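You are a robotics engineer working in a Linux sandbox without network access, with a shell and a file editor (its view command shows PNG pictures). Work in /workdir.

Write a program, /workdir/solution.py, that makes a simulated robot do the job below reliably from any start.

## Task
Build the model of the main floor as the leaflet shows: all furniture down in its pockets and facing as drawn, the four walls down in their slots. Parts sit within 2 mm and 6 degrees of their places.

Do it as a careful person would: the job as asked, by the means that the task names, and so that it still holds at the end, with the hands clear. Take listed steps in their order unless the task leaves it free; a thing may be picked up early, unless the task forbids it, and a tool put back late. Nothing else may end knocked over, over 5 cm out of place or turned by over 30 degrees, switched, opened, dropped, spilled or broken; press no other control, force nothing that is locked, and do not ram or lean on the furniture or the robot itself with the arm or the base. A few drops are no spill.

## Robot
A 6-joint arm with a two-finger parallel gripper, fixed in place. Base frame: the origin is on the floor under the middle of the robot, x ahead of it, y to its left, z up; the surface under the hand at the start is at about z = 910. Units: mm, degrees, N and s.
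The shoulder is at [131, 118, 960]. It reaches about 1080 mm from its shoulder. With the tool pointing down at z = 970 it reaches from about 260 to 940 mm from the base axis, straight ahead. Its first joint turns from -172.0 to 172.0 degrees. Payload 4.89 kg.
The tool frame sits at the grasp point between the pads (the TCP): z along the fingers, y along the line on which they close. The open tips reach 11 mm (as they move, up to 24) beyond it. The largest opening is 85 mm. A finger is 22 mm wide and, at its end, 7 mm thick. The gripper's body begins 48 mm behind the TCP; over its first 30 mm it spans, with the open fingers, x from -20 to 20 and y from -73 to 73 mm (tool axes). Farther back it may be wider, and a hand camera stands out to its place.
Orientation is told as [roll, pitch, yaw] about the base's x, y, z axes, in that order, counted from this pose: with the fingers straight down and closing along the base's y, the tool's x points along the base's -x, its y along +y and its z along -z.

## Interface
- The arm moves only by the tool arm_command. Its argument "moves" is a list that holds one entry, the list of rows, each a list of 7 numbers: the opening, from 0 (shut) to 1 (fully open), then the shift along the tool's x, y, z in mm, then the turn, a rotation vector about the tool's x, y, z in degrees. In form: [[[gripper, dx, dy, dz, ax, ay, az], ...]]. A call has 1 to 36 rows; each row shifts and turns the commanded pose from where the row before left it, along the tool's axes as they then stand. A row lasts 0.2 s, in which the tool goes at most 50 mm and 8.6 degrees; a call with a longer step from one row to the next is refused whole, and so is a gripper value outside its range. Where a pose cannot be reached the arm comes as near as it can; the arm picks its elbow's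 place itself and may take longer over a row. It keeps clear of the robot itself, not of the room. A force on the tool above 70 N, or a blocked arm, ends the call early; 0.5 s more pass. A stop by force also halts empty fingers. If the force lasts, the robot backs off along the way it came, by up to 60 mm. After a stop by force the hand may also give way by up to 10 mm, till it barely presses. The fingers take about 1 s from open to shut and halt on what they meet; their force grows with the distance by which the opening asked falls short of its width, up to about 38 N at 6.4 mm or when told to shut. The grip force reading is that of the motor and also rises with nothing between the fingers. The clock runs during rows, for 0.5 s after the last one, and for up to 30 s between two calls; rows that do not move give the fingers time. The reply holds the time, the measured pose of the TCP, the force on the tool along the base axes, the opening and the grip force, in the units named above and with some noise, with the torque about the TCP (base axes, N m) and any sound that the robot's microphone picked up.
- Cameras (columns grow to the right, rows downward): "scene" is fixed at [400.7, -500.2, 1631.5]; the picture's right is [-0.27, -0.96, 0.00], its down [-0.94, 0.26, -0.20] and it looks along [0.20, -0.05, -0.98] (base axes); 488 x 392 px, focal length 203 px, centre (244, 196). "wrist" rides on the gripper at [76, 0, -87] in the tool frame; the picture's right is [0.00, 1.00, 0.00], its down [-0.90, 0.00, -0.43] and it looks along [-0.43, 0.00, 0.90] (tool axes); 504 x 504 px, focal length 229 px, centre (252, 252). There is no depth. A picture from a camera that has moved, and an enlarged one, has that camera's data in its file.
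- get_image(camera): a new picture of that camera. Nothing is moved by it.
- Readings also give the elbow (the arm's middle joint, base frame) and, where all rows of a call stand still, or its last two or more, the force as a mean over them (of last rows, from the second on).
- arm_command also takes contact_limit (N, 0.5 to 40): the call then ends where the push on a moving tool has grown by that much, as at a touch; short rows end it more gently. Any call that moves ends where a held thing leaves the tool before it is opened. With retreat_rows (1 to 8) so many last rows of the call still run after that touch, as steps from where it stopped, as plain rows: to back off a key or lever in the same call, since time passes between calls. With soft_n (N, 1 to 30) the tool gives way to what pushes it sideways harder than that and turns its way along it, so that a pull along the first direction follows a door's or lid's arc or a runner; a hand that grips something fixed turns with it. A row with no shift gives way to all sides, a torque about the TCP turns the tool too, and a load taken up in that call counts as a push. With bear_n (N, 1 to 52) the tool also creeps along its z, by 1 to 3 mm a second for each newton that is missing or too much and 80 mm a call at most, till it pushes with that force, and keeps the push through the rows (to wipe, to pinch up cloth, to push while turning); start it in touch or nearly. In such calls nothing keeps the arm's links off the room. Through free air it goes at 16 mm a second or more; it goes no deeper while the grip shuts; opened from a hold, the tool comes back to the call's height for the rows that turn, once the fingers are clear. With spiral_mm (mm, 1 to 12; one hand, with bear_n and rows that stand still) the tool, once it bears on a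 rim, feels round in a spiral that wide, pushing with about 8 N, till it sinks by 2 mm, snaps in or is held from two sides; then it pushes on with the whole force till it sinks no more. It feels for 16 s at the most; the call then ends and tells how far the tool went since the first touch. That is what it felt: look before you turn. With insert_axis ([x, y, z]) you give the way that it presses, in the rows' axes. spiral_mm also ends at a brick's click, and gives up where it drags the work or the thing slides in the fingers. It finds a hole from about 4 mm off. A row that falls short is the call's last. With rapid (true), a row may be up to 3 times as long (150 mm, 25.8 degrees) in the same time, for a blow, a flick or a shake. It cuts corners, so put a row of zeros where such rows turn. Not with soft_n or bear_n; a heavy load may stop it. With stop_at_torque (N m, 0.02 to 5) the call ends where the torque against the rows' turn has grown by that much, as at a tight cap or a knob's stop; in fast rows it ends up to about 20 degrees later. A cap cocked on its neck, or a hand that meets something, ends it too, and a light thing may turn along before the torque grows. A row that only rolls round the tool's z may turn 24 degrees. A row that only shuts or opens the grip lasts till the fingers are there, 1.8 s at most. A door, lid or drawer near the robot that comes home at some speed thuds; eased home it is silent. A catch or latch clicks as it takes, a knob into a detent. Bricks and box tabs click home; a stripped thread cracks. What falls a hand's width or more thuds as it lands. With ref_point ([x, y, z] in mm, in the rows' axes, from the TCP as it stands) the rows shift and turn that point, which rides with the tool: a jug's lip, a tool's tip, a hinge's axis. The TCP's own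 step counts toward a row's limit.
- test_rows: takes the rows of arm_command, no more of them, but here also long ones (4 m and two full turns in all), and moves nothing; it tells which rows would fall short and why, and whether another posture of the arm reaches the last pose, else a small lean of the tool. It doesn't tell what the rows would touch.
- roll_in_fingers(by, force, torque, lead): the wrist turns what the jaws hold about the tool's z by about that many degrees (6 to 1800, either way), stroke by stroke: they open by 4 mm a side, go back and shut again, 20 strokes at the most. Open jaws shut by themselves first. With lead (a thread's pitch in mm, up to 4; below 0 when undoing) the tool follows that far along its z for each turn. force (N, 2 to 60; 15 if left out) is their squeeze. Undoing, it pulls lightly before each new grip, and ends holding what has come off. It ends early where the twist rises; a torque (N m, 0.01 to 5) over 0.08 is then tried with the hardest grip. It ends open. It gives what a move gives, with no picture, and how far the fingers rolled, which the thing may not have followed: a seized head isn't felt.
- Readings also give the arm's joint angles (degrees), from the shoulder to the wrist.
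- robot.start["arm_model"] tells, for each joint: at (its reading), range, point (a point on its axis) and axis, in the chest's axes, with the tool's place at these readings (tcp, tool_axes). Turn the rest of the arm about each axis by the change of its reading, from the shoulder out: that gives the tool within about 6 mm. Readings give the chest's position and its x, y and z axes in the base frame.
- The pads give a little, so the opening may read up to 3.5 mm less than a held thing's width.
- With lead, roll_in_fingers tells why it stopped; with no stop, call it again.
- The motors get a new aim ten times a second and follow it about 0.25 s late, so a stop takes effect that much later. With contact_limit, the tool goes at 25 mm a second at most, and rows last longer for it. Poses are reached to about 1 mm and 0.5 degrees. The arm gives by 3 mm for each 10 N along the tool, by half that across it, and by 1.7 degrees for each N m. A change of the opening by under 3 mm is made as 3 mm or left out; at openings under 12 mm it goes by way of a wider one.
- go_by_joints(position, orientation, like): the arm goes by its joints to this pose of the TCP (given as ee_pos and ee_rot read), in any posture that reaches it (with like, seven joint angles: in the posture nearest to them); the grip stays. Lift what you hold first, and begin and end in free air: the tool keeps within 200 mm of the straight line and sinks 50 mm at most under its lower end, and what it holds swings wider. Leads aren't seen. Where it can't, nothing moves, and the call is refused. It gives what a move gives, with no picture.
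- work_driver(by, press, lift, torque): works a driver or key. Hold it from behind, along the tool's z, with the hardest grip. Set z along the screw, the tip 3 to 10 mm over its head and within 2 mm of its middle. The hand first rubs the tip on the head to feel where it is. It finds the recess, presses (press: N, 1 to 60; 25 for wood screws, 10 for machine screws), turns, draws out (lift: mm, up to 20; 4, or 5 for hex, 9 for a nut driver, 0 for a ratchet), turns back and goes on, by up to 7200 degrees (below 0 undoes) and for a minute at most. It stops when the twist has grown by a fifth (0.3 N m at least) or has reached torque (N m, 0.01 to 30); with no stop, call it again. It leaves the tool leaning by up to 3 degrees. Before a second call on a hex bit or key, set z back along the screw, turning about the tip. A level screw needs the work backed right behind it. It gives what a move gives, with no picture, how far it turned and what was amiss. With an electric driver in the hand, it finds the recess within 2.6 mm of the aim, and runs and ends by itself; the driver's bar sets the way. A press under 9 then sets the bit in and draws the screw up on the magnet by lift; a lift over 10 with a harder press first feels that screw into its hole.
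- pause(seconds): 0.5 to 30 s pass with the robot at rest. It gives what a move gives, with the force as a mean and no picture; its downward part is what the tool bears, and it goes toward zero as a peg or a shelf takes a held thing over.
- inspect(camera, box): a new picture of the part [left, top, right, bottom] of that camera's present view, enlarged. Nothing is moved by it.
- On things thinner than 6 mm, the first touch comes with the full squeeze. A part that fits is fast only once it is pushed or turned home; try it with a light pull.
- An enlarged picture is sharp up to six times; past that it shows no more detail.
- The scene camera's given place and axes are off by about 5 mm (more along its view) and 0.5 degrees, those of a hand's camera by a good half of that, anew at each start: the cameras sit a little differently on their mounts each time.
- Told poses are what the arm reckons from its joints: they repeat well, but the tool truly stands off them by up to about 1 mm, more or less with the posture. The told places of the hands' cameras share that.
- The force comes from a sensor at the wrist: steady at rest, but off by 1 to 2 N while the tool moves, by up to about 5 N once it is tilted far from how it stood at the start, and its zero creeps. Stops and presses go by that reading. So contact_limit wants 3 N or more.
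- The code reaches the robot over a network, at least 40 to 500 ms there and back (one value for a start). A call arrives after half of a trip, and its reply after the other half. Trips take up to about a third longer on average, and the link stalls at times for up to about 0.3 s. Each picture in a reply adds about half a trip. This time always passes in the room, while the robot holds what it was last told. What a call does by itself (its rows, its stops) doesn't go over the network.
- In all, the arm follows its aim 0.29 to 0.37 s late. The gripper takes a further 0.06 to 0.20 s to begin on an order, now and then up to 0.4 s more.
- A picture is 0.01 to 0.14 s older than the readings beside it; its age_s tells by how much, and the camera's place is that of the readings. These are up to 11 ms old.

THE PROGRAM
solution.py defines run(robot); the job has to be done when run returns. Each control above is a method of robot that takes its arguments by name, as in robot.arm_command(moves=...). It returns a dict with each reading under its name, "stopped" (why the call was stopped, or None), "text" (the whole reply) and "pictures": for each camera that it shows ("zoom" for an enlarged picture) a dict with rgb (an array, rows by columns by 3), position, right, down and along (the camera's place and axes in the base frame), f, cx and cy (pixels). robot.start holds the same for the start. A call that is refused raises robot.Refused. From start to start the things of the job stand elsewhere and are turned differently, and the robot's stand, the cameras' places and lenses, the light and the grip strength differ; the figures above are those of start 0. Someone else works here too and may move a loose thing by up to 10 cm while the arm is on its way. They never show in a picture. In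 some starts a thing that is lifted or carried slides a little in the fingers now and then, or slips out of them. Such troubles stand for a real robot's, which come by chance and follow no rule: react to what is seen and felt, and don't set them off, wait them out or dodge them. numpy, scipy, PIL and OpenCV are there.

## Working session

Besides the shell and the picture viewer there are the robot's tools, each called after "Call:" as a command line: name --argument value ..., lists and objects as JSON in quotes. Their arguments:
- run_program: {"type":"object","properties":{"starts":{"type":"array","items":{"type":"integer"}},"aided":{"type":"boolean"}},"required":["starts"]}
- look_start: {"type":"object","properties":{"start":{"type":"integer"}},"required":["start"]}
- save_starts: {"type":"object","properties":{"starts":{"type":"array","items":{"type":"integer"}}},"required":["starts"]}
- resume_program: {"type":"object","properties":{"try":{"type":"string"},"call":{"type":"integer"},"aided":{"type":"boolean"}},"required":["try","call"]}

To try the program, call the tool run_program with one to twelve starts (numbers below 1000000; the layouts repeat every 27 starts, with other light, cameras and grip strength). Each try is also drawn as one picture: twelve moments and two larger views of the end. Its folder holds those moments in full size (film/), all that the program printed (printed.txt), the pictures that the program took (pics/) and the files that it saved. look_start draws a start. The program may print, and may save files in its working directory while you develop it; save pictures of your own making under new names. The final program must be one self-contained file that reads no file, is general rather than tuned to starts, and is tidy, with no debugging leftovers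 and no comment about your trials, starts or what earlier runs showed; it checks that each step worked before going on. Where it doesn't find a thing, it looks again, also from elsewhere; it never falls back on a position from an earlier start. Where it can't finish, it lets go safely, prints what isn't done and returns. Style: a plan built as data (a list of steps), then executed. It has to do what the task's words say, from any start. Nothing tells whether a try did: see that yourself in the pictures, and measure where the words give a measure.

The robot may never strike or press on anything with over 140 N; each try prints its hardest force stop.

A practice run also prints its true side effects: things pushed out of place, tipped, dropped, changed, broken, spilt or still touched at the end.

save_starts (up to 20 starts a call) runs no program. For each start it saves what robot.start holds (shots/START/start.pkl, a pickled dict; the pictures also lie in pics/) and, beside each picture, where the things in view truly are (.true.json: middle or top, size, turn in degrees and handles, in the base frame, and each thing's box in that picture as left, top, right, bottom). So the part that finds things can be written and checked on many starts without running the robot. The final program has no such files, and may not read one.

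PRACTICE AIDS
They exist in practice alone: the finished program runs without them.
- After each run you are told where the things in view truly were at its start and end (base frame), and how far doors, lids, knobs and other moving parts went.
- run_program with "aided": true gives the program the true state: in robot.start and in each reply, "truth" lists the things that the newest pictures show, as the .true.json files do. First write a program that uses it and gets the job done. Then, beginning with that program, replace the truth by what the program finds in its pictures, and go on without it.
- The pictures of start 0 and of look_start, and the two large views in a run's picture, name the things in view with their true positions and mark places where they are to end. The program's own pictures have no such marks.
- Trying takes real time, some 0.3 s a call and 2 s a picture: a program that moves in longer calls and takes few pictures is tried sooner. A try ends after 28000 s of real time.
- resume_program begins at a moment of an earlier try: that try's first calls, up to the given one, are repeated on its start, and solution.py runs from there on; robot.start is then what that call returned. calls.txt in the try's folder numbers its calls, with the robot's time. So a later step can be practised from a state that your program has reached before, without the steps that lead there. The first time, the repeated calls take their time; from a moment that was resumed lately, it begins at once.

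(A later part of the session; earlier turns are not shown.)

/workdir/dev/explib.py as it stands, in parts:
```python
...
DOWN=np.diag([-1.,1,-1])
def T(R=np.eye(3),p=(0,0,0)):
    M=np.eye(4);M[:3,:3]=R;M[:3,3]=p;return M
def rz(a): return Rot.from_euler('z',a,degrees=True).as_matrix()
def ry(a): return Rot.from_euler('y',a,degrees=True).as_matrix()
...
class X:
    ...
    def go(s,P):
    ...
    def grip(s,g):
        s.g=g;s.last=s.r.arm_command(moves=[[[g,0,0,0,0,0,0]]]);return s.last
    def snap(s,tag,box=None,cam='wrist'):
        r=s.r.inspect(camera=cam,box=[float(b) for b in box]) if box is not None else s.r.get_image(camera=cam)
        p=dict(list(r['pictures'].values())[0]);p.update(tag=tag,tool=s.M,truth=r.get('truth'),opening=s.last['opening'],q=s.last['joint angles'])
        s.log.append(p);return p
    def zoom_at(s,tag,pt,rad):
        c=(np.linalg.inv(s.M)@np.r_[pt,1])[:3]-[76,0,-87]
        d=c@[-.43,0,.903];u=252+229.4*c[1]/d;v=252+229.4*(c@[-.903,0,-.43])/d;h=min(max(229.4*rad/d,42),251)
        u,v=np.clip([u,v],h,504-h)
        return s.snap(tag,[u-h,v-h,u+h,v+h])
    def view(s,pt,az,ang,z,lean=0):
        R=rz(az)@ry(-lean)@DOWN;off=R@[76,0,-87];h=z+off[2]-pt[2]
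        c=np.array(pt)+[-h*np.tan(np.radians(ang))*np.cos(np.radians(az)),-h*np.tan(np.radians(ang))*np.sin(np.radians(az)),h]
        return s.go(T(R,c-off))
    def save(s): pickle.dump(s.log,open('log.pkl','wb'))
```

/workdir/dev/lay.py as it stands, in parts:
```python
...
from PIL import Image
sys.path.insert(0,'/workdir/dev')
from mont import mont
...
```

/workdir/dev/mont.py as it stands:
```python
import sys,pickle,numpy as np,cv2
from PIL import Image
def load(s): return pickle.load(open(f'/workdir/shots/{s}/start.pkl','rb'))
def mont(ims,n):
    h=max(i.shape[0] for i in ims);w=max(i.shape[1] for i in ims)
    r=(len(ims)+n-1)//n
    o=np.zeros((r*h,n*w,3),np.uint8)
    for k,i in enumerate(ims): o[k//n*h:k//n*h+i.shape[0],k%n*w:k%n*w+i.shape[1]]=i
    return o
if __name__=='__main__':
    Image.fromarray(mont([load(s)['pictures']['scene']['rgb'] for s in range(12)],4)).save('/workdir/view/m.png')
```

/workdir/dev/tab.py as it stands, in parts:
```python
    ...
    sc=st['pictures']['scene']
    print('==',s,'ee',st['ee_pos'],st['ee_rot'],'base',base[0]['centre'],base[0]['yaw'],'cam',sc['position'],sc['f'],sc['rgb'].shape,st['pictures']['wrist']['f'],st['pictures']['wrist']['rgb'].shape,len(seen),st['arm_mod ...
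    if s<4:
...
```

View /workdir/view/m.png

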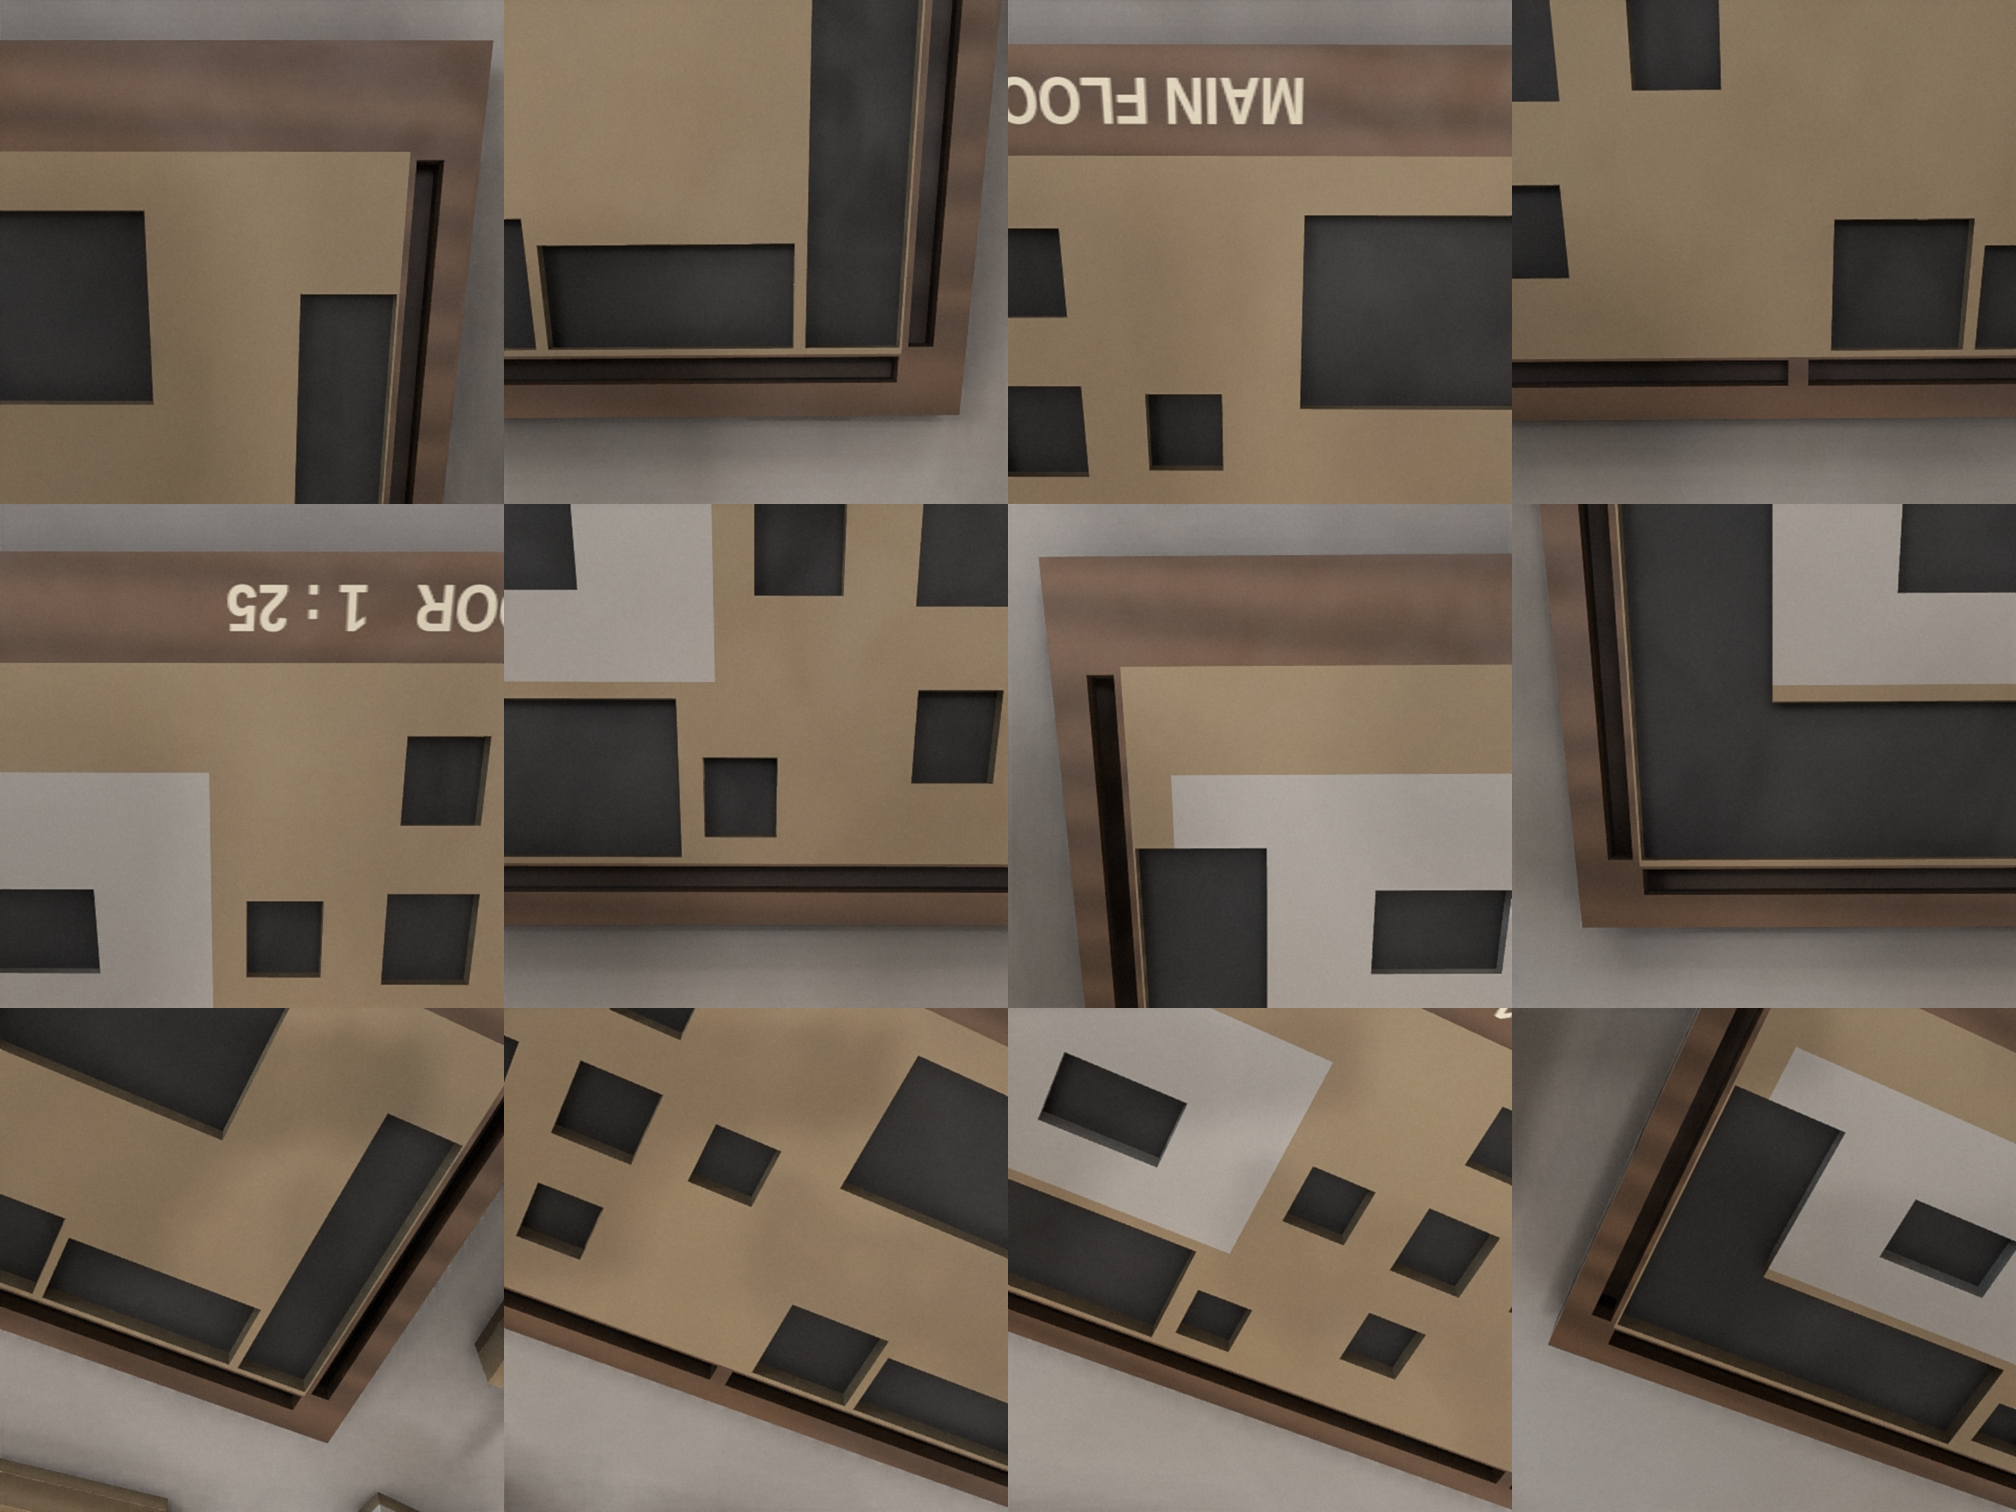

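```bash
cd /workdir; python3 - <<'E'
import pickle,sys,numpy as np,cv2
sys.path.insert(0,'dev')
from mont import mont
from PIL import Image
L=pickle.load(open('runs/005_start20/log.pkl','rb'))
Image.fromarray(mont([cv2.resize(p['rgb'],(285,285),interpolation=cv2.INTER_AREA) for p in L[19:54]],7)).save('view/m.png')
E
```

```text
(no output)
```

View /workdir/view/m.png

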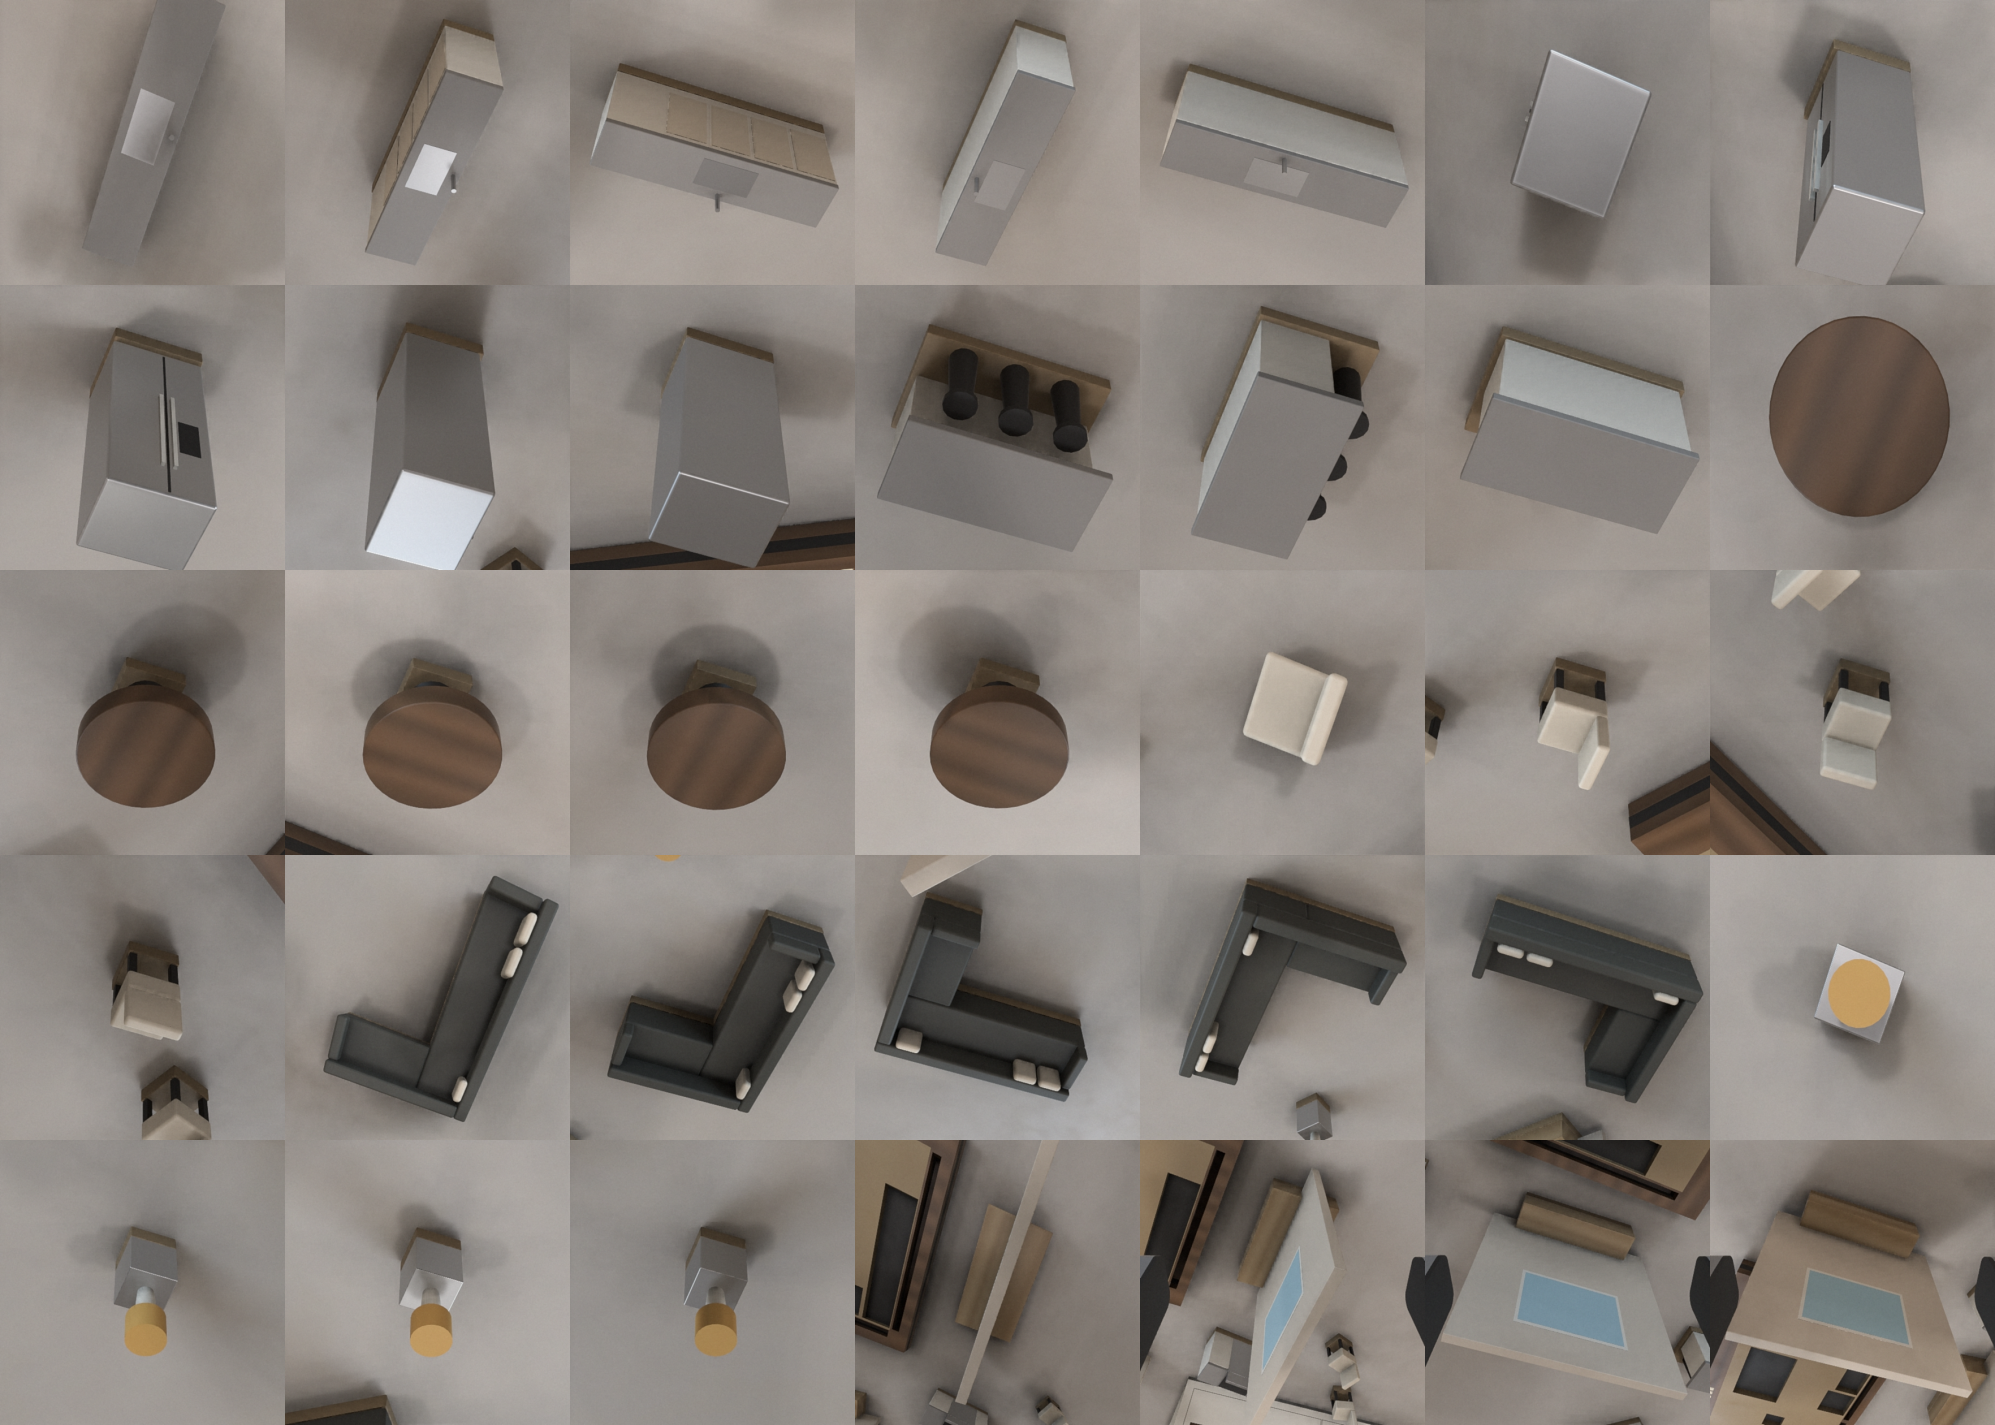

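```bash
cd /workdir; cat > dev/ortho.py <<'E'
import pickle,sys,numpy as np,cv2
sys.path.insert(0,'/workdir/dev')
from explib import *
from PIL import Image
def proj(p,P):
    d=P-p['position'];z=d@p['along']
    return np.stack([p['cx']+p['f']*(d@p['right'])/z,p['cy']+p['f']*(d@p['down'])/z],-1)
def ortho(p,M,xs,ys,z=0,axes=(0,1,2)):
    X,Y=np.meshgrid(xs,ys);P=np.zeros(X.shape+(3,));P[...,axes[0]]=X;P[...,axes[1]]=Y;P[...,axes[2]]=z
    uv=(proj(p,P@M[:3,:3].T+M[:3,3])-.5).astype(np.float32)
    return cv2.remap(p['rgb'],uv[...,0],uv[...,1],cv2.INTER_CUBIC)
def grid(im,xs,ys,st=10):
    im=im.copy()
    for i,x in enumerate(xs):
        if abs(x/st-round(x/st))<1e-6:
            im[:,i]=im[:,i]*.7+np.array([0,76,0]);cv2.putText(im,str(int(round(x))),(i+1,10),0,.33,(255,255,0))
    for i,y in enumerate(ys):
        if abs(y/st-round(y/st))<1e-6:
            im[i]=im[i]*.7+np.array([0,76,0]);cv2.putText(im,str(int(round(y))),(0,i-1),0,.33,(255,255,0))
    return im
if __name__=='__main__':
    L=pickle.load(open('/workdir/runs/005_start20/log.pkl','rb'))
    M=T(rz(-91),[668,26,930]);xs=np.arange(-228,228,.25);ys=np.arange(96,-96,-.25)
    ims=np.array([ortho(p,M,xs,ys) for p in L[7:15]]).astype(float)
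    w=np.array([cv2.distanceTransform((i.sum(2)>0).astype(np.uint8),cv2.DIST_L2,3) for i in ims]);w=np.minimum(w,1e3)**4+1e-9
    im=((ims*w[...,None]).sum(0)/w.sum(0)[...,None]*1.4).clip(0,255).astype(np.uint8)
    Image.fromarray(grid(im,xs,ys,20)).save('/workdir/view/m.png')
E
python3 dev/ortho.py
```

```text
(no output)
```

View /workdir/view/m.png

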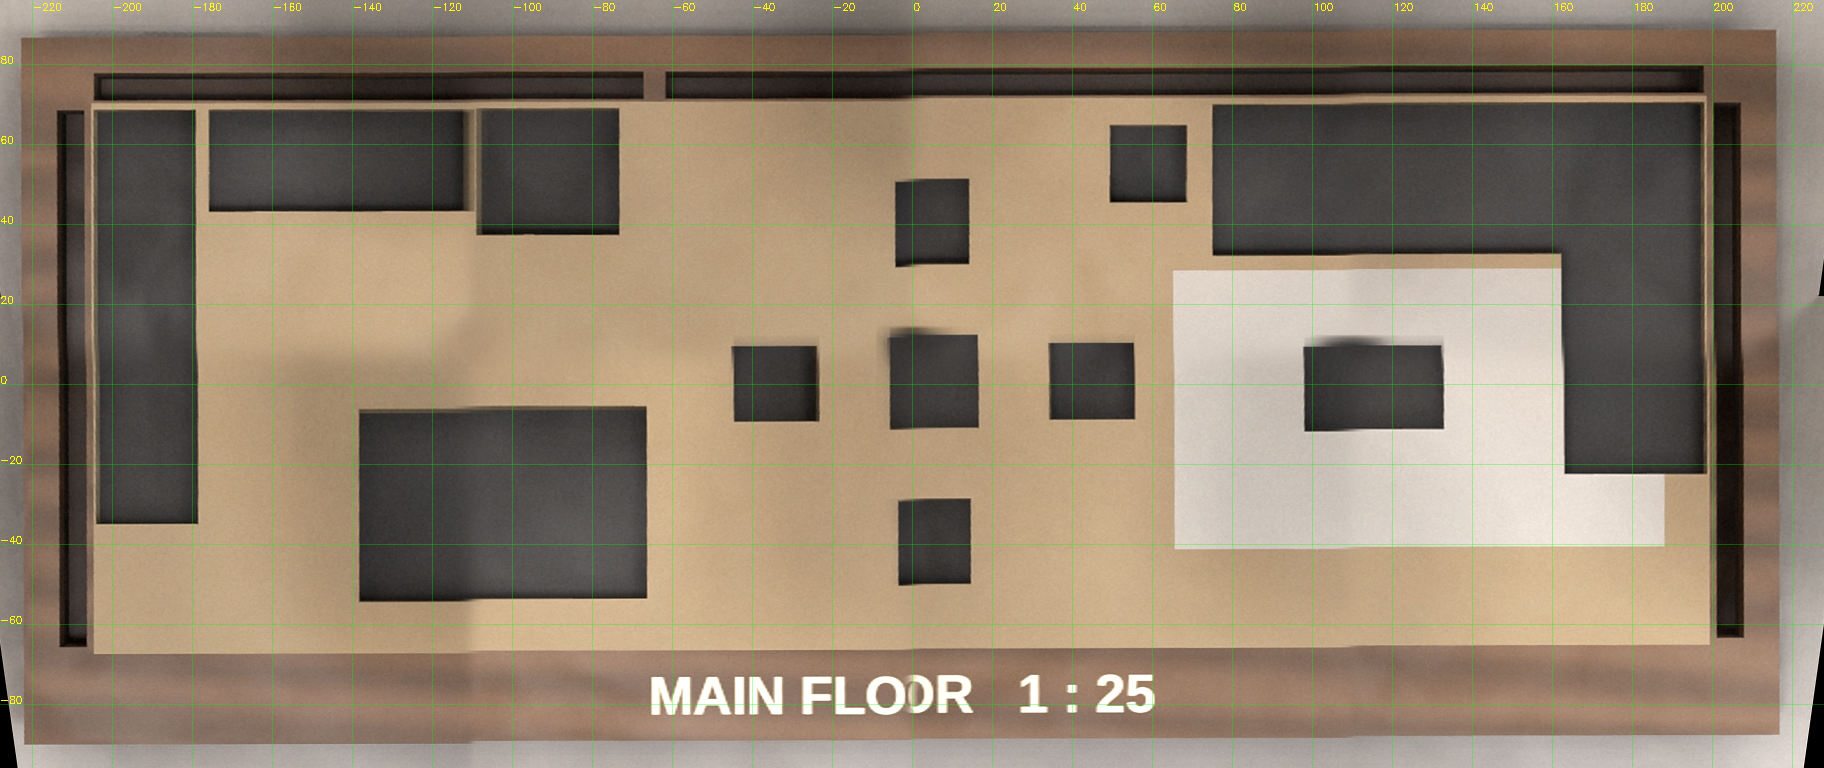

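```bash
cd /workdir; cat > dev/fitbase.py <<'E'
import pickle,sys,numpy as np,cv2
sys.path.insert(0,'/workdir/dev')
from explib import *
from ortho import proj
from scipy.optimize import least_squares
from scipy.ndimage import map_coordinates,gaussian_filter1d
L=pickle.load(open('/workdir/runs/005_start20/log.pkl','rb'))[1:19]
R={'outer':[-218,218,-87,87],'sink':[-200.5,-175.3,-33.3,70],'range':[-172.3,-107.3,44.6,70],'fridge':[-105,-69.7,38.5,70],'island':[-134.7,-62.8,-53,-5],
'cW':[-41,-19.7,-8.5,10.3],'cE':[37.7,59,-8.5,10.3],'cN':[-.4,18,30.5,51.7],'cS':[-.4,18,-49.4,-28.2],'table':[-2,20,-10.5,12.5],'lamp':[53,72.3,46,65],
'sofaA':[78.8,201.7,32.5,70],'sofaB':[166,201.7,-22.7,70],'coffee':[101.5,136.3,-11.5,10],'rug':[68.8,191,-40.7,28.8],'floor':[-201.5,202,-65.5,72],
'sW':[-210,-203.2,-64,70],'sE':[204,211,-64,70],'sN1':[-201,-63.6,72.5,79.5],'sN2':[-58,201.7,72.5,79.5]}
names=list(R);G=np.array([R[n] for n in names],float)
def samples(G):
    out=[]
    for i,n in enumerate(names):
        g=G[i]
        for s in range(4):
            if (n,s) in [('floor',0),('floor',1),('floor',3),('sofaB',1),('sofaB',3)]: continue
            lo,hi=(g[2],g[3]) if s<2 else (g[0],g[1])
            if (n,s)==('sofaB',0): hi=25
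            if (n,s)==('sofaA',2): hi=164
            if (n,s)==('rug',1): hi=-25
            if (n,s)==('rug',3): hi=164
            for t in np.arange(lo+2,hi-1.9,2): out.append((i,s,t))
    return np.array(out)
S=samples(G);I=S[:,0].astype(int);SD=S[:,1].astype(int)
def pts(G,off=0):
    c=G[I,SD]+off;return np.c_[np.where(SD<2,c,S[:,2]),np.where(SD<2,S[:,2],c),0*c]
def cam(p):
    return T(np.c_[p['right'],p['down'],p['along']],p['position'])
def pr(p,A,P):
    c=P@A[:3,:3].T+A[:3,3];return np.c_[p['cx']+p['f']*c[:,0]/c[:,2],p['cy']+p['f']*c[:,1]/c[:,2]]
def D(v): return T(Rot.from_rotvec(v[3:]/200).as_matrix(),v[:3])
M=T(rz(-90.7),[668,26,930])
# start: mount offset seen in the ortho picture
As=[np.linalg.inv(cam(p)@T(p=[3.4,-.9,0]))@M for p in L]
def measure(p,A,rng):
    o=np.arange(-rng,rng+.01,.05)
    uv=np.array([pr(p,A,pts(G,k)) for k in o])
    g=cv2.GaussianBlur(p['rgb'].astype(np.float32),(0,0),.7)
    prof=np.stack([map_coordinates(g[...,c],[uv[...,1]-.5,uv[...,0]-.5],order=1) for c in range(3)],-1)
    d=np.linalg.norm(gaussian_filter1d(prof,3,axis=0,order=1),axis=-1)
    k=d.argmax(0);ok=(k>4)&(k<len(o)-5)&((uv>3)&(uv<501)).all((0,2))&(d.max(0)>.3)
    return uv[k,np.arange(len(k))],ok
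def back(p,A,uv):
    C=np.linalg.inv(A);r=np.c_[(uv-[p['cx'],p['cy']])/p['f'],np.ones(len(uv))]@C[:3,:3].T
    q=C[:3,3]-r*(C[2,3]/r[:,2])[:,None];return np.where(SD<2,q[:,0],q[:,1])
for it,rng in enumerate([2.5,2,1.5,1,.8,.7,.7,.7,.7,.7,.7,.7]):
    vals=[]
    for j,p in enumerate(L):
        uv,ok=measure(p,As[j],rng)
        f=lambda v:np.r_[(back(p,D(v)@As[j],uv)-G[I,SD])[ok],v*.02]
        r=least_squares(f,np.zeros(6),loss='cauchy',f_scale=.15 if it>2 else .5);As[j]=D(r.x)@As[j]
        if j>=6: vals.append(np.where(ok,back(p,As[j],uv),np.nan))
    vals=np.array(vals);sd=G*0
    if it>1:
        for i in range(len(G)):
            for s in range(4):
                v=vals[:,(I==i)&(SD==s)];v=v[np.isfinite(v)]
                if len(v): G[i,s]=np.median(v);sd[i,s]=np.median(abs(v-G[i,s]))
        G[:,:2]-=G[0,:2].mean();G[:,2:]-=G[0,2:].mean()
for n,g,s in zip(names,G,sd): print(n,g.round(2),'c',((g[0]+g[1])/2).round(2),((g[2]+g[3])/2).round(2),'sz',(g[1]-g[0]).round(2),(g[3]-g[2]).round(2),s.round(2))
Ms=[]
def res(v,show=False):
    out=[]
    Mb=M@D(v[6:12])
    for j,p in enumerate(L):
        uv,ok=ms[j];e=(back(p,np.linalg.inv(cam(p)@D(v[:6]))@Mb,uv)-G[I,SD]*(1+v[12]/1000));out.append(e[ok][::3])
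        if show: print(j,np.median(e[ok&(SD<2)]).round(2),np.median(e[ok&(SD>=2)]).round(2),np.median(abs(e[ok])).round(2))
    return np.concatenate(out)
ms=[measure(p,A,.7) for p,A in zip(L,As)]
r=least_squares(res,np.zeros(13),loss='soft_l1',f_scale=.3);print(r.x.round(2));res(r.x,True)
print(M@D(r.x[6:12]))
pickle.dump(D(r.x[:6]),open('/workdir/dev/cal20.pkl','wb'))
E
python3 dev/fitbase.py
```

```text
outer [-217.66  217.66  -87.47   87.47] c 0.0 0.0 sz 435.31 174.94 [0.05 0.23 0.04 0.05]
sink [-201.93 -176.64  -35.32   69.98] c -189.28 17.33 sz 25.29 105.31 [0.16 0.24 0.05 0.05]
range [-174.82 -107.67   45.02   69.9 ] c -141.24 57.46 sz 67.16 24.88 [0.22 0.11 0.05 0.05]
fridge [-106.45  -70.79   38.9    69.87] c -88.62 54.39 sz 35.67 30.98 [0.19 0.2  0.11 0.05]
island [-135.83  -63.49  -52.82   -5.52] c -99.66 -29.17 sz 72.34 47.3 [0.15 0.18 0.02 0.05]
cW [-42.01 -21.06  -9.41  10.51] c -31.53 0.55 sz 20.95 19.92 [0.1  0.35 0.06 0.03]
cE [38.19 58.05 -9.78 10.79] c 48.12 0.51 sz 19.87 20.57 [0.2  0.11 0.18 0.04]
cN [-1.34 17.39 30.7  51.58] c 8.03 41.14 sz 18.74 20.87 [0.2  0.16 0.09 0.07]
cS [ -1.83  16.61 -49.76 -28.88] c 7.39 -39.32 sz 18.44 20.88 [0.15 0.04 0.   0.05]
table [ -2.48  19.43 -11.54  12.59] c 8.48 0.52 sz 21.91 24.13 [0.21 0.23 0.05 0.13]
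lamp [53.88 71.44 45.73 64.66] c 62.66 55.2 sz 17.56 18.93 [0.15 0.03 0.03 0.06]
sofaA [ 77.42 202.27  32.58  69.73] c 139.85 51.16 sz 124.85 37.14 [0.29 0.09 0.05 0.05]
sofaB [163.98 201.05 -23.62  69.73] c 182.52 23.05 sz 37.06 93.35 [0.21 0.   0.05 0.  ]
coffee [101.41 135.11 -12.73  10.15] c 118.26 -1.29 sz 33.7 22.88 [0.23 0.27 0.01 0.04]
rug [ 68.56 188.95 -41.38  28.95] c 128.76 -6.22 sz 120.39 70.33 [0.25 0.21 0.05 0.05]
floor [-202.15  201.35  -65.43   71.73] c -0.4 3.15 sz 403.5 137.16 [-0.    0.    0.01  0.  ]
sW [-210.7  -205.34  -65.2    70.04] c -208.02 2.42 sz 5.36 135.24 [0.04 0.05 0.   0.07]
sE [202.91 211.68 -64.05  68.73] c 207.3 2.34 sz 8.78 132.78 [0.04 0.05 0.1  0.  ]
sN1 [-202.12  -64.45   72.11   78.79] c -133.29 75.45 sz 137.67 6.68 [0.05 0.13 0.05 0.05]
sN2 [-59.45 201.32  72.    78.71] c 70.93 75.36 sz 260.77 6.71 [0.2  0.   0.05 0.05]
[ 3.200e-01  2.550e+01 -5.069e+01  5.200e-01 -3.600e-01 -6.300e-01
  3.000e-02  1.400e-01  6.188e+01  2.900e-01 -1.700e-01  3.000e-02
 -3.920e+00]
0 4.46 0.0 0.24
1 -0.72 -0.82 0.86
2 -0.87 -6.55 2.33
3 -0.36 -0.34 0.37
4 -0.5 0.9 0.78
5 -0.4 0.33 0.45
6 4.4 -0.14 0.36
7 6.49 -0.02 0.16
8 4.78 -0.08 0.11
9 1.33 -0.07 0.1
10 3.29 -0.13 0.2
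11 4.21 0.25 0.27
12 4.83 -0.01 0.23
13 4.44 0.35 0.39
14 4.89 0.09 0.27
15 3.32 -0.15 0.17
16 4.33 0.06 0.12
17 5.31 -0.01 0.18
[[-1.20896833e-02  9.99925902e-01 -1.42480407e-03  6.68137937e+02]
 [-9.99926553e-01 -1.20884498e-02  8.71137095e-04  2.59681686e+01]
 [ 8.53848873e-04  1.43523120e-03  9.99998606e-01  9.91881036e+02]
 [ 0.00000000e+00  0.00000000e+00  0.00000000e+00  1.00000000e+00]]
```

```bash
cd /workdir; sed -i 's/T(p=\[3.4,-.9,0\])/T(p=[-3.4,.9,0])/' dev/fitbase.py; python3 dev/fitbase.py
```

```text
outer [-219.03  219.03  -87.22   87.22] c 0.0 0.0 sz 438.06 174.44 [0.05 0.09 0.04 0.08]
sink [-201.13 -175.94  -33.01   70.18] c -188.54 18.59 sz 25.19 103.19 [0.05 0.05 0.   0.  ]
range [-172.54 -108.8    44.65   70.22] c -140.67 57.43 sz 63.74 25.57 [0.05 0.16 0.05 0.05]
fridge [-105.54  -69.7    38.51   69.93] c -87.62 54.22 sz 35.83 31.42 [0.1  0.05 0.04 0.05]
island [-136.35  -63.37  -52.38   -4.94] c -99.86 -28.66 sz 72.98 47.44 [0.05 0.04 0.04 0.1 ]
cW [-41.85 -20.49  -8.19  11.18] c -31.17 1.5 sz 21.37 19.37 [0.05 0.05 0.33 0.25]
cE [37.16 58.54 -8.47 10.84] c 47.85 1.19 sz 21.37 19.31 [0.15 0.01 0.32 0.21]
cN [-1.66 18.   30.66 52.77] c 8.17 41.72 sz 19.66 22.12 [0.12 0.18 0.01 0.06]
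cS [ -1.11  18.22 -49.29 -28.35] c 8.56 -38.82 sz 19.33 20.94 [0.05 0.05 0.05 0.07]
table [ -2.75  19.52 -10.31  12.76] c 8.39 1.23 sz 22.27 23.07 [0.14 0.25 0.12 0.05]
lamp [52.89 71.47 46.05 66.69] c 62.18 56.37 sz 18.58 20.65 [0.05 0.07 0.   0.05]
sofaA [ 77.89 201.01  32.95  69.76] c 139.45 51.35 sz 123.12 36.81 [0.07 0.08 0.05 0.04]
sofaB [165.78 201.15 -22.85  70.06] c 183.46 23.6 sz 35.37 92.9 [0.05 0.   0.05 0.  ]
coffee [100.83 136.28 -11.56   9.62] c 118.55 -0.97 sz 35.46 21.18 [0.1  0.12 0.34 0.11]
rug [ 68.34 190.64 -40.78  29.28] c 129.49 -5.75 sz 122.3 70.07 [0.05 0.15 0.05 0.05]
floor [-202.05  201.45  -65.08   72.06] c -0.3 3.49 sz 403.5 137.13 [-0.    0.    0.05  0.  ]
sW [-210.2  -203.49  -63.25   70.07] c -206.84 3.41 sz 6.71 133.32 [0.   0.05 0.   0.  ]
sE [203.4  210.13 -63.24  69.55] c 206.77 3.15 sz 6.73 132.8 [0.   0.02 0.   0.  ]
sN1 [-201.08  -63.54   72.47   79.81] c -132.31 76.14 sz 137.54 7.34 [0.02 0.   0.1  0.1 ]
sN2 [-58.19 200.94  72.04  79.78] c 71.37 75.91 sz 259.14 7.74 [0.02 0.05 0.06 0.05]
[ -1.55  -8.69  21.96   0.73  -0.04  -0.71  -1.39   0.16 -19.62  -2.98
  -0.17   0.04   0.38]
0 -0.13 0.13 0.32
1 0.05 0.32 0.33
2 -0.1 0.38 0.4
3 -0.32 -0.09 0.32
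4 0.03 -0.22 0.31
5 0.0 -0.05 0.66
6 1.02 -0.32 0.82
7 0.72 -0.33 0.7
8 0.19 0.04 0.12
9 0.13 -0.09 0.25
10 0.22 0.03 0.15
11 0.25 0.18 0.28
12 -0.12 0.11 0.19
13 -0.14 0.1 0.17
14 0.43 -5.63 0.72
15 -0.35 -5.46 5.12
16 -0.1 -5.12 2.32
17 -0.55 -4.92 0.94
[[-1.20225287e-02  9.99816779e-01  1.48952220e-02  6.68177702e+02]
 [-9.99927372e-01 -1.20337464e-02  6.63703956e-04  2.73846224e+01]
 [ 8.42827676e-04 -1.48861608e-02  9.99888840e-01  9.10377244e+02]
 [ 0.00000000e+00  0.00000000e+00  0.00000000e+00  1.00000000e+00]]
```

```bash
mkdir -p /workdir/src; cd /workdir; cat > src/10_geometry.py <<'E'
"""Builds the model of the main floor as its leaflet shows.

The hand's camera finds every part by matching a model of it to the pictures.
Each part is then picked up, lined up over its pocket by eye, set down by feel
and checked. Lengths are in mm, angles in degrees, poses are 4 x 4 matrices in
the robot's base frame unless a name says otherwise.
"""
import itertools
from dataclasses import dataclass, field

import cv2
import numpy as np
from numpy.linalg import inv, norm
from scipy import ndimage
from scipy.optimize import least_squares
from scipy.spatial.transform import Rotation

# ---------------------------------------------------------------- geometry

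X, Y, Z = np.eye(3)


def pose(rotation=np.eye(3), position=(0, 0, 0)):
    m = np.eye(4)
    m[:3, :3], m[:3, 3] = rotation, position
    return m


def shift(x=0.0, y=0.0, z=0.0):
    return pose(position=(x, y, z))


def turn(axis, degrees=1.0):
    return pose(cv2.Rodrigues(np.radians(degrees) * np.asarray(axis, float))[0])


def flat_pose(x, y, z, yaw):
    return shift(x, y, z) @ turn(Z, yaw)


def to_pose(vector):
    """The pose with this shift and rotation vector (six numbers)."""
    return shift(*vector[:3]) @ turn(vector[3:])


def to_vector(m):
    return np.r_[m[:3, 3], Rotation.from_matrix(m[:3, :3]).as_rotvec(degrees=True)]


def apply(m, points):
    return np.asarray(points) @ m[:3, :3].T + m[:3, 3]


def unit(v):
    return v / (norm(v, axis=-1, keepdims=True) + 1e-12)


def bearing(v):
    return np.degrees(np.arctan2(v[1], v[0]))


def heading(degrees):
    return np.array([np.cos(np.radians(degrees)), np.sin(np.radians(degrees)), 0.0])


def gap(a, b):
    """Distance and angle between two poses."""
    d = to_vector(inv(a) @ b)
    return norm(d[:3]), norm(d[3:])


def blend(a, b, t):
    d = to_vector(inv(a) @ b)
    return a @ to_pose(d * t)


def spaced(lo, hi, step):
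    """Middles of equal pieces of lo..hi, none longer than step."""
    n = max(1, int(np.ceil((hi - lo) / step)))
    return lo + (np.arange(n) + 0.5) * (hi - lo) / n


def lattice(*axes):
    return np.stack(np.meshgrid(*axes, indexing="ij"), -1).reshape(-1, len(axes))

E
cat > src/20_shape.py <<'E'

# ------------------------------------------------------------------ shapes

BOX, POST, HOLE = range(3)


def box(x0, x1, y0, y1, z0, z1, colour, top=None, bevel=0.0):
    return BOX, (x0, y0, z0), (x1, y1, z1), colour, top or colour, bevel


def post(x, y, radius, z0, z1, colour):
    return POST, (x - radius, y - radius, z0), (x + radius, y + radius, z1), colour, colour, 0.0


def hole(x0, x1, y0, y1, z0, z1, colour, floor):
    return HOLE, (x0, y0, z0), (x1, y1, z1), colour, floor, 0.0


class Shape:
    """A body of boxes and upright posts, less holes, with its foot at z = 0."""

    def __init__(self, *pieces):
        kind, lo, hi, side, top, bevel = zip(*pieces)
        self.kind, self.bevel = np.array(kind), np.array(bevel)
        self.lo, self.hi = np.array(lo, float), np.array(hi, float)
        self.colours = np.array([side, side, top], float).transpose(1, 0, 2)
        solid = self.kind != HOLE
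        self.bounds = np.array([self.lo[solid].min(0), self.hi[solid].max(0)])
        self.centre = self.bounds.mean(0)
        self.radius = norm(self.bounds[1] - self.centre)
        self.corners = lattice(*self.bounds.T)
        self._edges = {}

    def cast(self, origin, rays):
        """Depth of the first hit of each ray (inf for none) and its face: 3 * piece + axis."""
        rays = np.where(abs(rays) < 1e-9, 1e-9, rays).T
        a = (self.lo - origin).T[:, :, None] / rays[:, None]
        b = (self.hi - origin).T[:, :, None] / rays[:, None]
        near, far = np.minimum(a, b), np.maximum(a, b)
        posts = self.kind == POST
        if posts.any():
            middle = (self.lo + self.hi)[posts, :2] / 2 - origin[:2]
            radius = (self.hi - self.lo)[posts, :1] / 2
            square = rays[0] ** 2 + rays[1] ** 2
            closest = middle @ rays[:2] / square
            half = closest ** 2 - ((middle ** 2).sum(1, keepdims=True) - radius ** 2) / square
            half = np.sign(half) * np.sqrt(abs(half))
            near[:2, posts], far[:2, posts] = closest - half, closest + half
        enter, leave = near.max(0), far.min(0)
        holes = np.flatnonzero(self.kind == HOLE)
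        hit = np.where((enter < leave) & (enter > 0), enter, np.inf)
        hit[holes] = np.inf
        each = np.arange(rays.shape[1])
        piece = hit.argmin(0)
        depth, face = hit[piece, each], 3 * piece + near[:, piece, each].argmax(0)
        for _ in range(2 if len(holes) else 0):
            inside = (enter[holes] < depth) & (depth < leave[holes])
            piece, sinks = holes[inside.argmax(0)], inside.any(0)
            depth = np.where(sinks, leave[piece, each], depth)
            face = np.where(sinks, 3 * piece + far[:, piece, each].argmin(0), face)
        return depth, face

    def edges(self, step, eye=None):
        """Points on the edges, their directions and their pieces; with eye, posts' outlines too."""
        if step not in self._edges:
            self._edges[step] = self._fixed_edges(step)
        rows = [self._edges[step]]
        for i in np.flatnonzero(self.kind == POST) if eye is not None else ():
            middle, radius = (self.lo[i] + self.hi[i]) / 2, (self.hi[i, 0] - self.lo[i, 0]) / 2
            away = max(norm((eye - middle)[:2]), radius)
            for side in (-1, 1):
                angle = bearing(eye - middle) + side * np.degrees(np.arccos(radius / away))
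                x, y, _ = middle + radius * heading(angle)
                rows.append([[x, y, z, *Z, i] for z in spaced(self.lo[i, 2], self.hi[i, 2], step)])
        rows = np.vstack(rows)
        return rows[:, :3], rows[:, 3:6], rows[:, 6].astype(int)

    def _fixed_edges(self, step):
        rows = []
        for i, (lo, hi) in enumerate(zip(self.lo, self.hi)):
            if self.kind[i] == POST:
                radius = (hi[0] - lo[0]) / 2
                for angle, z in lattice(spaced(0, 360, np.degrees(step / radius)), (lo[2], hi[2])):
                    x, y, _ = (lo + hi) / 2 + radius * heading(angle)
                    rows.append([x, y, z, *heading(angle + 90), i])
                continue
            for axis in np.flatnonzero(hi - lo > 1.5):
                spans = [(a, b) if b - a > 0.25 else ((a + b) / 2,) for a, b in zip(lo, hi)]
                spans[axis] = spaced(lo[axis] + self.bevel[i], hi[axis] - self.bevel[i], step)
                rows += [[*p, *np.eye(3)[axis], i] for p in lattice(*spans)]
        return np.array(rows)

    def distance(self, points):
        """Distance of points from the solid pieces; below zero inside."""
        solid = self.kind != HOLE
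        middle, half = (self.lo + self.hi)[solid] / 2, (self.hi - self.lo)[solid] / 2
        offset = points[:, None] - middle
        out = abs(offset) - half
        posts = self.kind[solid] == POST
        out[:, posts, 0] = norm(offset[:, posts, :2], axis=2) - half[posts, 0]
        out[:, posts, 1] = -1e3
        return (norm(np.maximum(out, 0), axis=2) + np.minimum(out.max(2), 0)).min(1)

E
cat > dev/show.py <<'E'
import pickle,sys,numpy as np,cv2
from PIL import Image
sys.path.insert(0,'/workdir/dev')
from mont import mont
L=pickle.load(open(sys.argv[1],'rb'))
n=int(sys.argv[2]);sz=int(sys.argv[3])
idx=eval('np.r_['+sys.argv[4]+']')
ims=[]
for i in idx:
    r=L[i]['rgb'];im=cv2.resize(r,(sz,sz*r.shape[0]//r.shape[1]),interpolation=cv2.INTER_AREA if sz<504 else cv2.INTER_CUBIC)
    cv2.putText(im,str(i),(3,14),0,.5,(255,255,0));ims.append(im)
Image.fromarray(mont(ims,n)).save('/workdir/view/m.png')
E
python3 - <<'E'
import json,numpy as np
for s in range(27):
    a=json.load(open(f'/workdir/shots/{s}/pics/000_scene.true.json'))['things']
    print(s,[(t['name'][6:11],int(np.hypot(t['centre'][0]-60,t['centre'][1]))) for t in a if t['name'][6:11] in('range','coffe','mirro','cupbo','three','islan')],[t for t in a if 'model' not in t['name']][:2] if s==19 else '')
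E
```

```text
0 [('range', 954), ('islan', 889), ('coffe', 452), ('mirro', 850), ('cupbo', 855)] 
1 [('range', 759), ('islan', 828), ('mirro', 793), ('cupbo', 791), ('three', 670)] 
2 [('range', 580), ('islan', 818), ('coffe', 841), ('mirro', 849), ('cupbo', 772)] 
3 [('range', 535), ('islan', 814), ('coffe', 686), ('mirro', 744), ('cupbo', 746), ('three', 624)] 
4 [('range', 603), ('islan', 903), ('coffe', 495), ('mirro', 835), ('cupbo', 842)] 
5 [('range', 517), ('islan', 840), ('coffe', 820), ('mirro', 846), ('cupbo', 779)] 
6 [('range', 543), ('islan', 715), ('coffe', 821), ('mirro', 758), ('cupbo', 766)] 
7 [('range', 692), ('islan', 812), ('coffe', 590), ('mirro', 819), ('cupbo', 767)] 
8 [('range', 634), ('islan', 773), ('coffe', 629), ('mirro', 862), ('cupbo', 845), ('three', 827)] 
9 [('range', 412), ('islan', 641), ('coffe', 852), ('mirro', 798), ('cupbo', 793)] 
10 [('range', 608), ('islan', 863), ('coffe', 779), ('mirro', 821), ('cupbo', 890)] 
11 [('range', 424), ('islan', 666), ('coffe', 692), ('mirro', 790), ('cupbo', 738)] 
12 [('range', 527), ('islan', 863), ('coffe', 667), ('mirro', 867), ('cupbo', 852)] 
13 [('range', 401), ('islan', 828), ('coffe', 522), ('mirro', 754), ('cupbo', 741)] 
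14 [('range', 652), ('islan', 803), ('coffe', 1006), ('mirro', 840), ('cupbo', 765)] 
15 [('range', 764), ('islan', 845), ('coffe', 454), ('mirro', 793), ('cupbo', 793)] 
16 [('range', 887), ('islan', 732), ('coffe', 797), ('mirro', 734), ('cupbo', 738), ('three', 661)] 
17 [('range', 478), ('islan', 615), ('coffe', 579), ('mirro', 760), ('cupbo', 798)] 
18 [('range', 765), ('islan', 654), ('coffe', 501), ('mirro', 800), ('cupbo', 757)] 
19 [('range', 560), ('islan', 350), ('mirro', 763), ('cupbo', 775), ('three', 730)] [{'name': 'wall rest', 'centre': [622.0, 162.0, 920.0], 'size': [92.0, 54.0, 20.0], 'yaw': 19.0, 'tilt': 0, 'foot_top_z': [910.0, 930.0], 'box': [176, 217, 197, 226]}, {'name': 'wall rest', 'centre': [790.0, -223.0, 920.0], 'size': [181.0, 54.0, 20.0], 'yaw': -88.0, 'tilt': 0, 'foot_top_z': [910.0, 930.0], 'box': [202, 174, 221, 188]}]
20 [('range', 809), ('islan', 563), ('coffe', 827), ('mirro', 831), ('cupbo', 815)] 
21 [('range', 559), ('islan', 811), ('coffe', 790), ('mirro', 904), ('cupbo', 850)] 
22 [('range', 822), ('islan', 823), ('coffe', 693), ('mirro', 833), ('cupbo', 807), ('three', 723)] 
23 [('range', 700), ('islan', 835), ('coffe', 736), ('mirro', 888), ('cupbo', 837)] 
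24 [('range', 698), ('islan', 883), ('coffe', 824), ('mirro', 863), ('cupbo', 877)] 
25 [('range', 762), ('islan', 874), ('coffe', 832), ('mirro', 867), ('cupbo', 885), ('three', 603)] 
26 [('range', 548), ('islan', 760), ('coffe', 799), ('mirro', 862), ('cupbo', 807)] 
```

```bash
cd /workdir; cat > dev/e2.py <<'E'
def run(robot):
    x=X(robot)
    things=robot.start['truth']
    base=[t for t in things if t['name']=='model base'][0]
    c=np.array(base['centre']);c[2]=930
    x.snap('scene',cam='scene')
    for az,ang,z,lean in [(0,10,1200,0),(90,10,1200,0),(-90,10,1200,0),(150,20,1200,0),(-150,20,1150,0),(0,30,1100,0),(0,45,1100,25),(90,45,1100,25),(-90,0,1100,-15)]:
        if x.view(c,az,ang,z,lean): x.zoom_at('base',c,200)
    done=set()
    for t in things:
        if t['name'] in ('model base',) or t['name'] in done: continue
        p=np.array(t['centre'])
        if np.hypot(p[0]-60,p[1])>820 or 'sofa' in t['name'] or 'sink' in t['name']: continue
        done.add(t['name'])
        full='wall' in t['name'] or 'range' in t['name'] or 'coffee' in t['name']
        for k,(a,ang) in enumerate([(20,0)]*full+[(20,58),(110,58),(200,58),(290,58)]):
            if 'wall' in t['name'] and a in (20,200) and ang: continue
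            if 'wall' in t['name']: a-=20;ang=min(ang,50)
            az=t['yaw']+a
            if 'wall' in t['name'] and ang==0: az+=90
            if p[0]-250*np.cos(np.radians(az))>860 and ang: print('skip',t['name'],a);continue
            if x.view(p,az,ang,1085,35 if ang else 0): x.zoom_at(t['name'],p,np.linalg.norm(t['size'])/2*1.1)
            else: print('no',t['name'],a)
    x.go(T(rz(0)@DOWN,[500,0,1200]))
    x.go(T(ry(-55)@DOWN,[650,50,1250]));x.snap('leaf');x.snap('leaf',[126,60,378,312])
    x.go(T(rz(20)@ry(-55)@DOWN,[650,-150,1250]));x.snap('leaf',[126,60,378,312])
    sc=robot.start['pictures']['scene']
    for yaw in (0,90):
      x.go(T(rz(yaw)@DOWN,[400,-280,1200]))
      for g in (1,.3,0):
        x.grip(g);x.grip(g)
        d=np.array([400,-280,1260])-sc['position'];z=d@sc['along'];u=sc['cx']+sc['f']*(d@sc['right'])/z;v=sc['cy']+sc['f']*(d@sc['down'])/z
        x.snap('hand',[u-70,max(v-56,0),u+70,max(v-56,0)+112],'scene')
        if yaw==0:x.snap('fingers',[126,200,378,452]);print(x.last['opening'])
    x.save()
E
cat dev/explib.py dev/e2.py > solution.py
```

```text
(no output)
```

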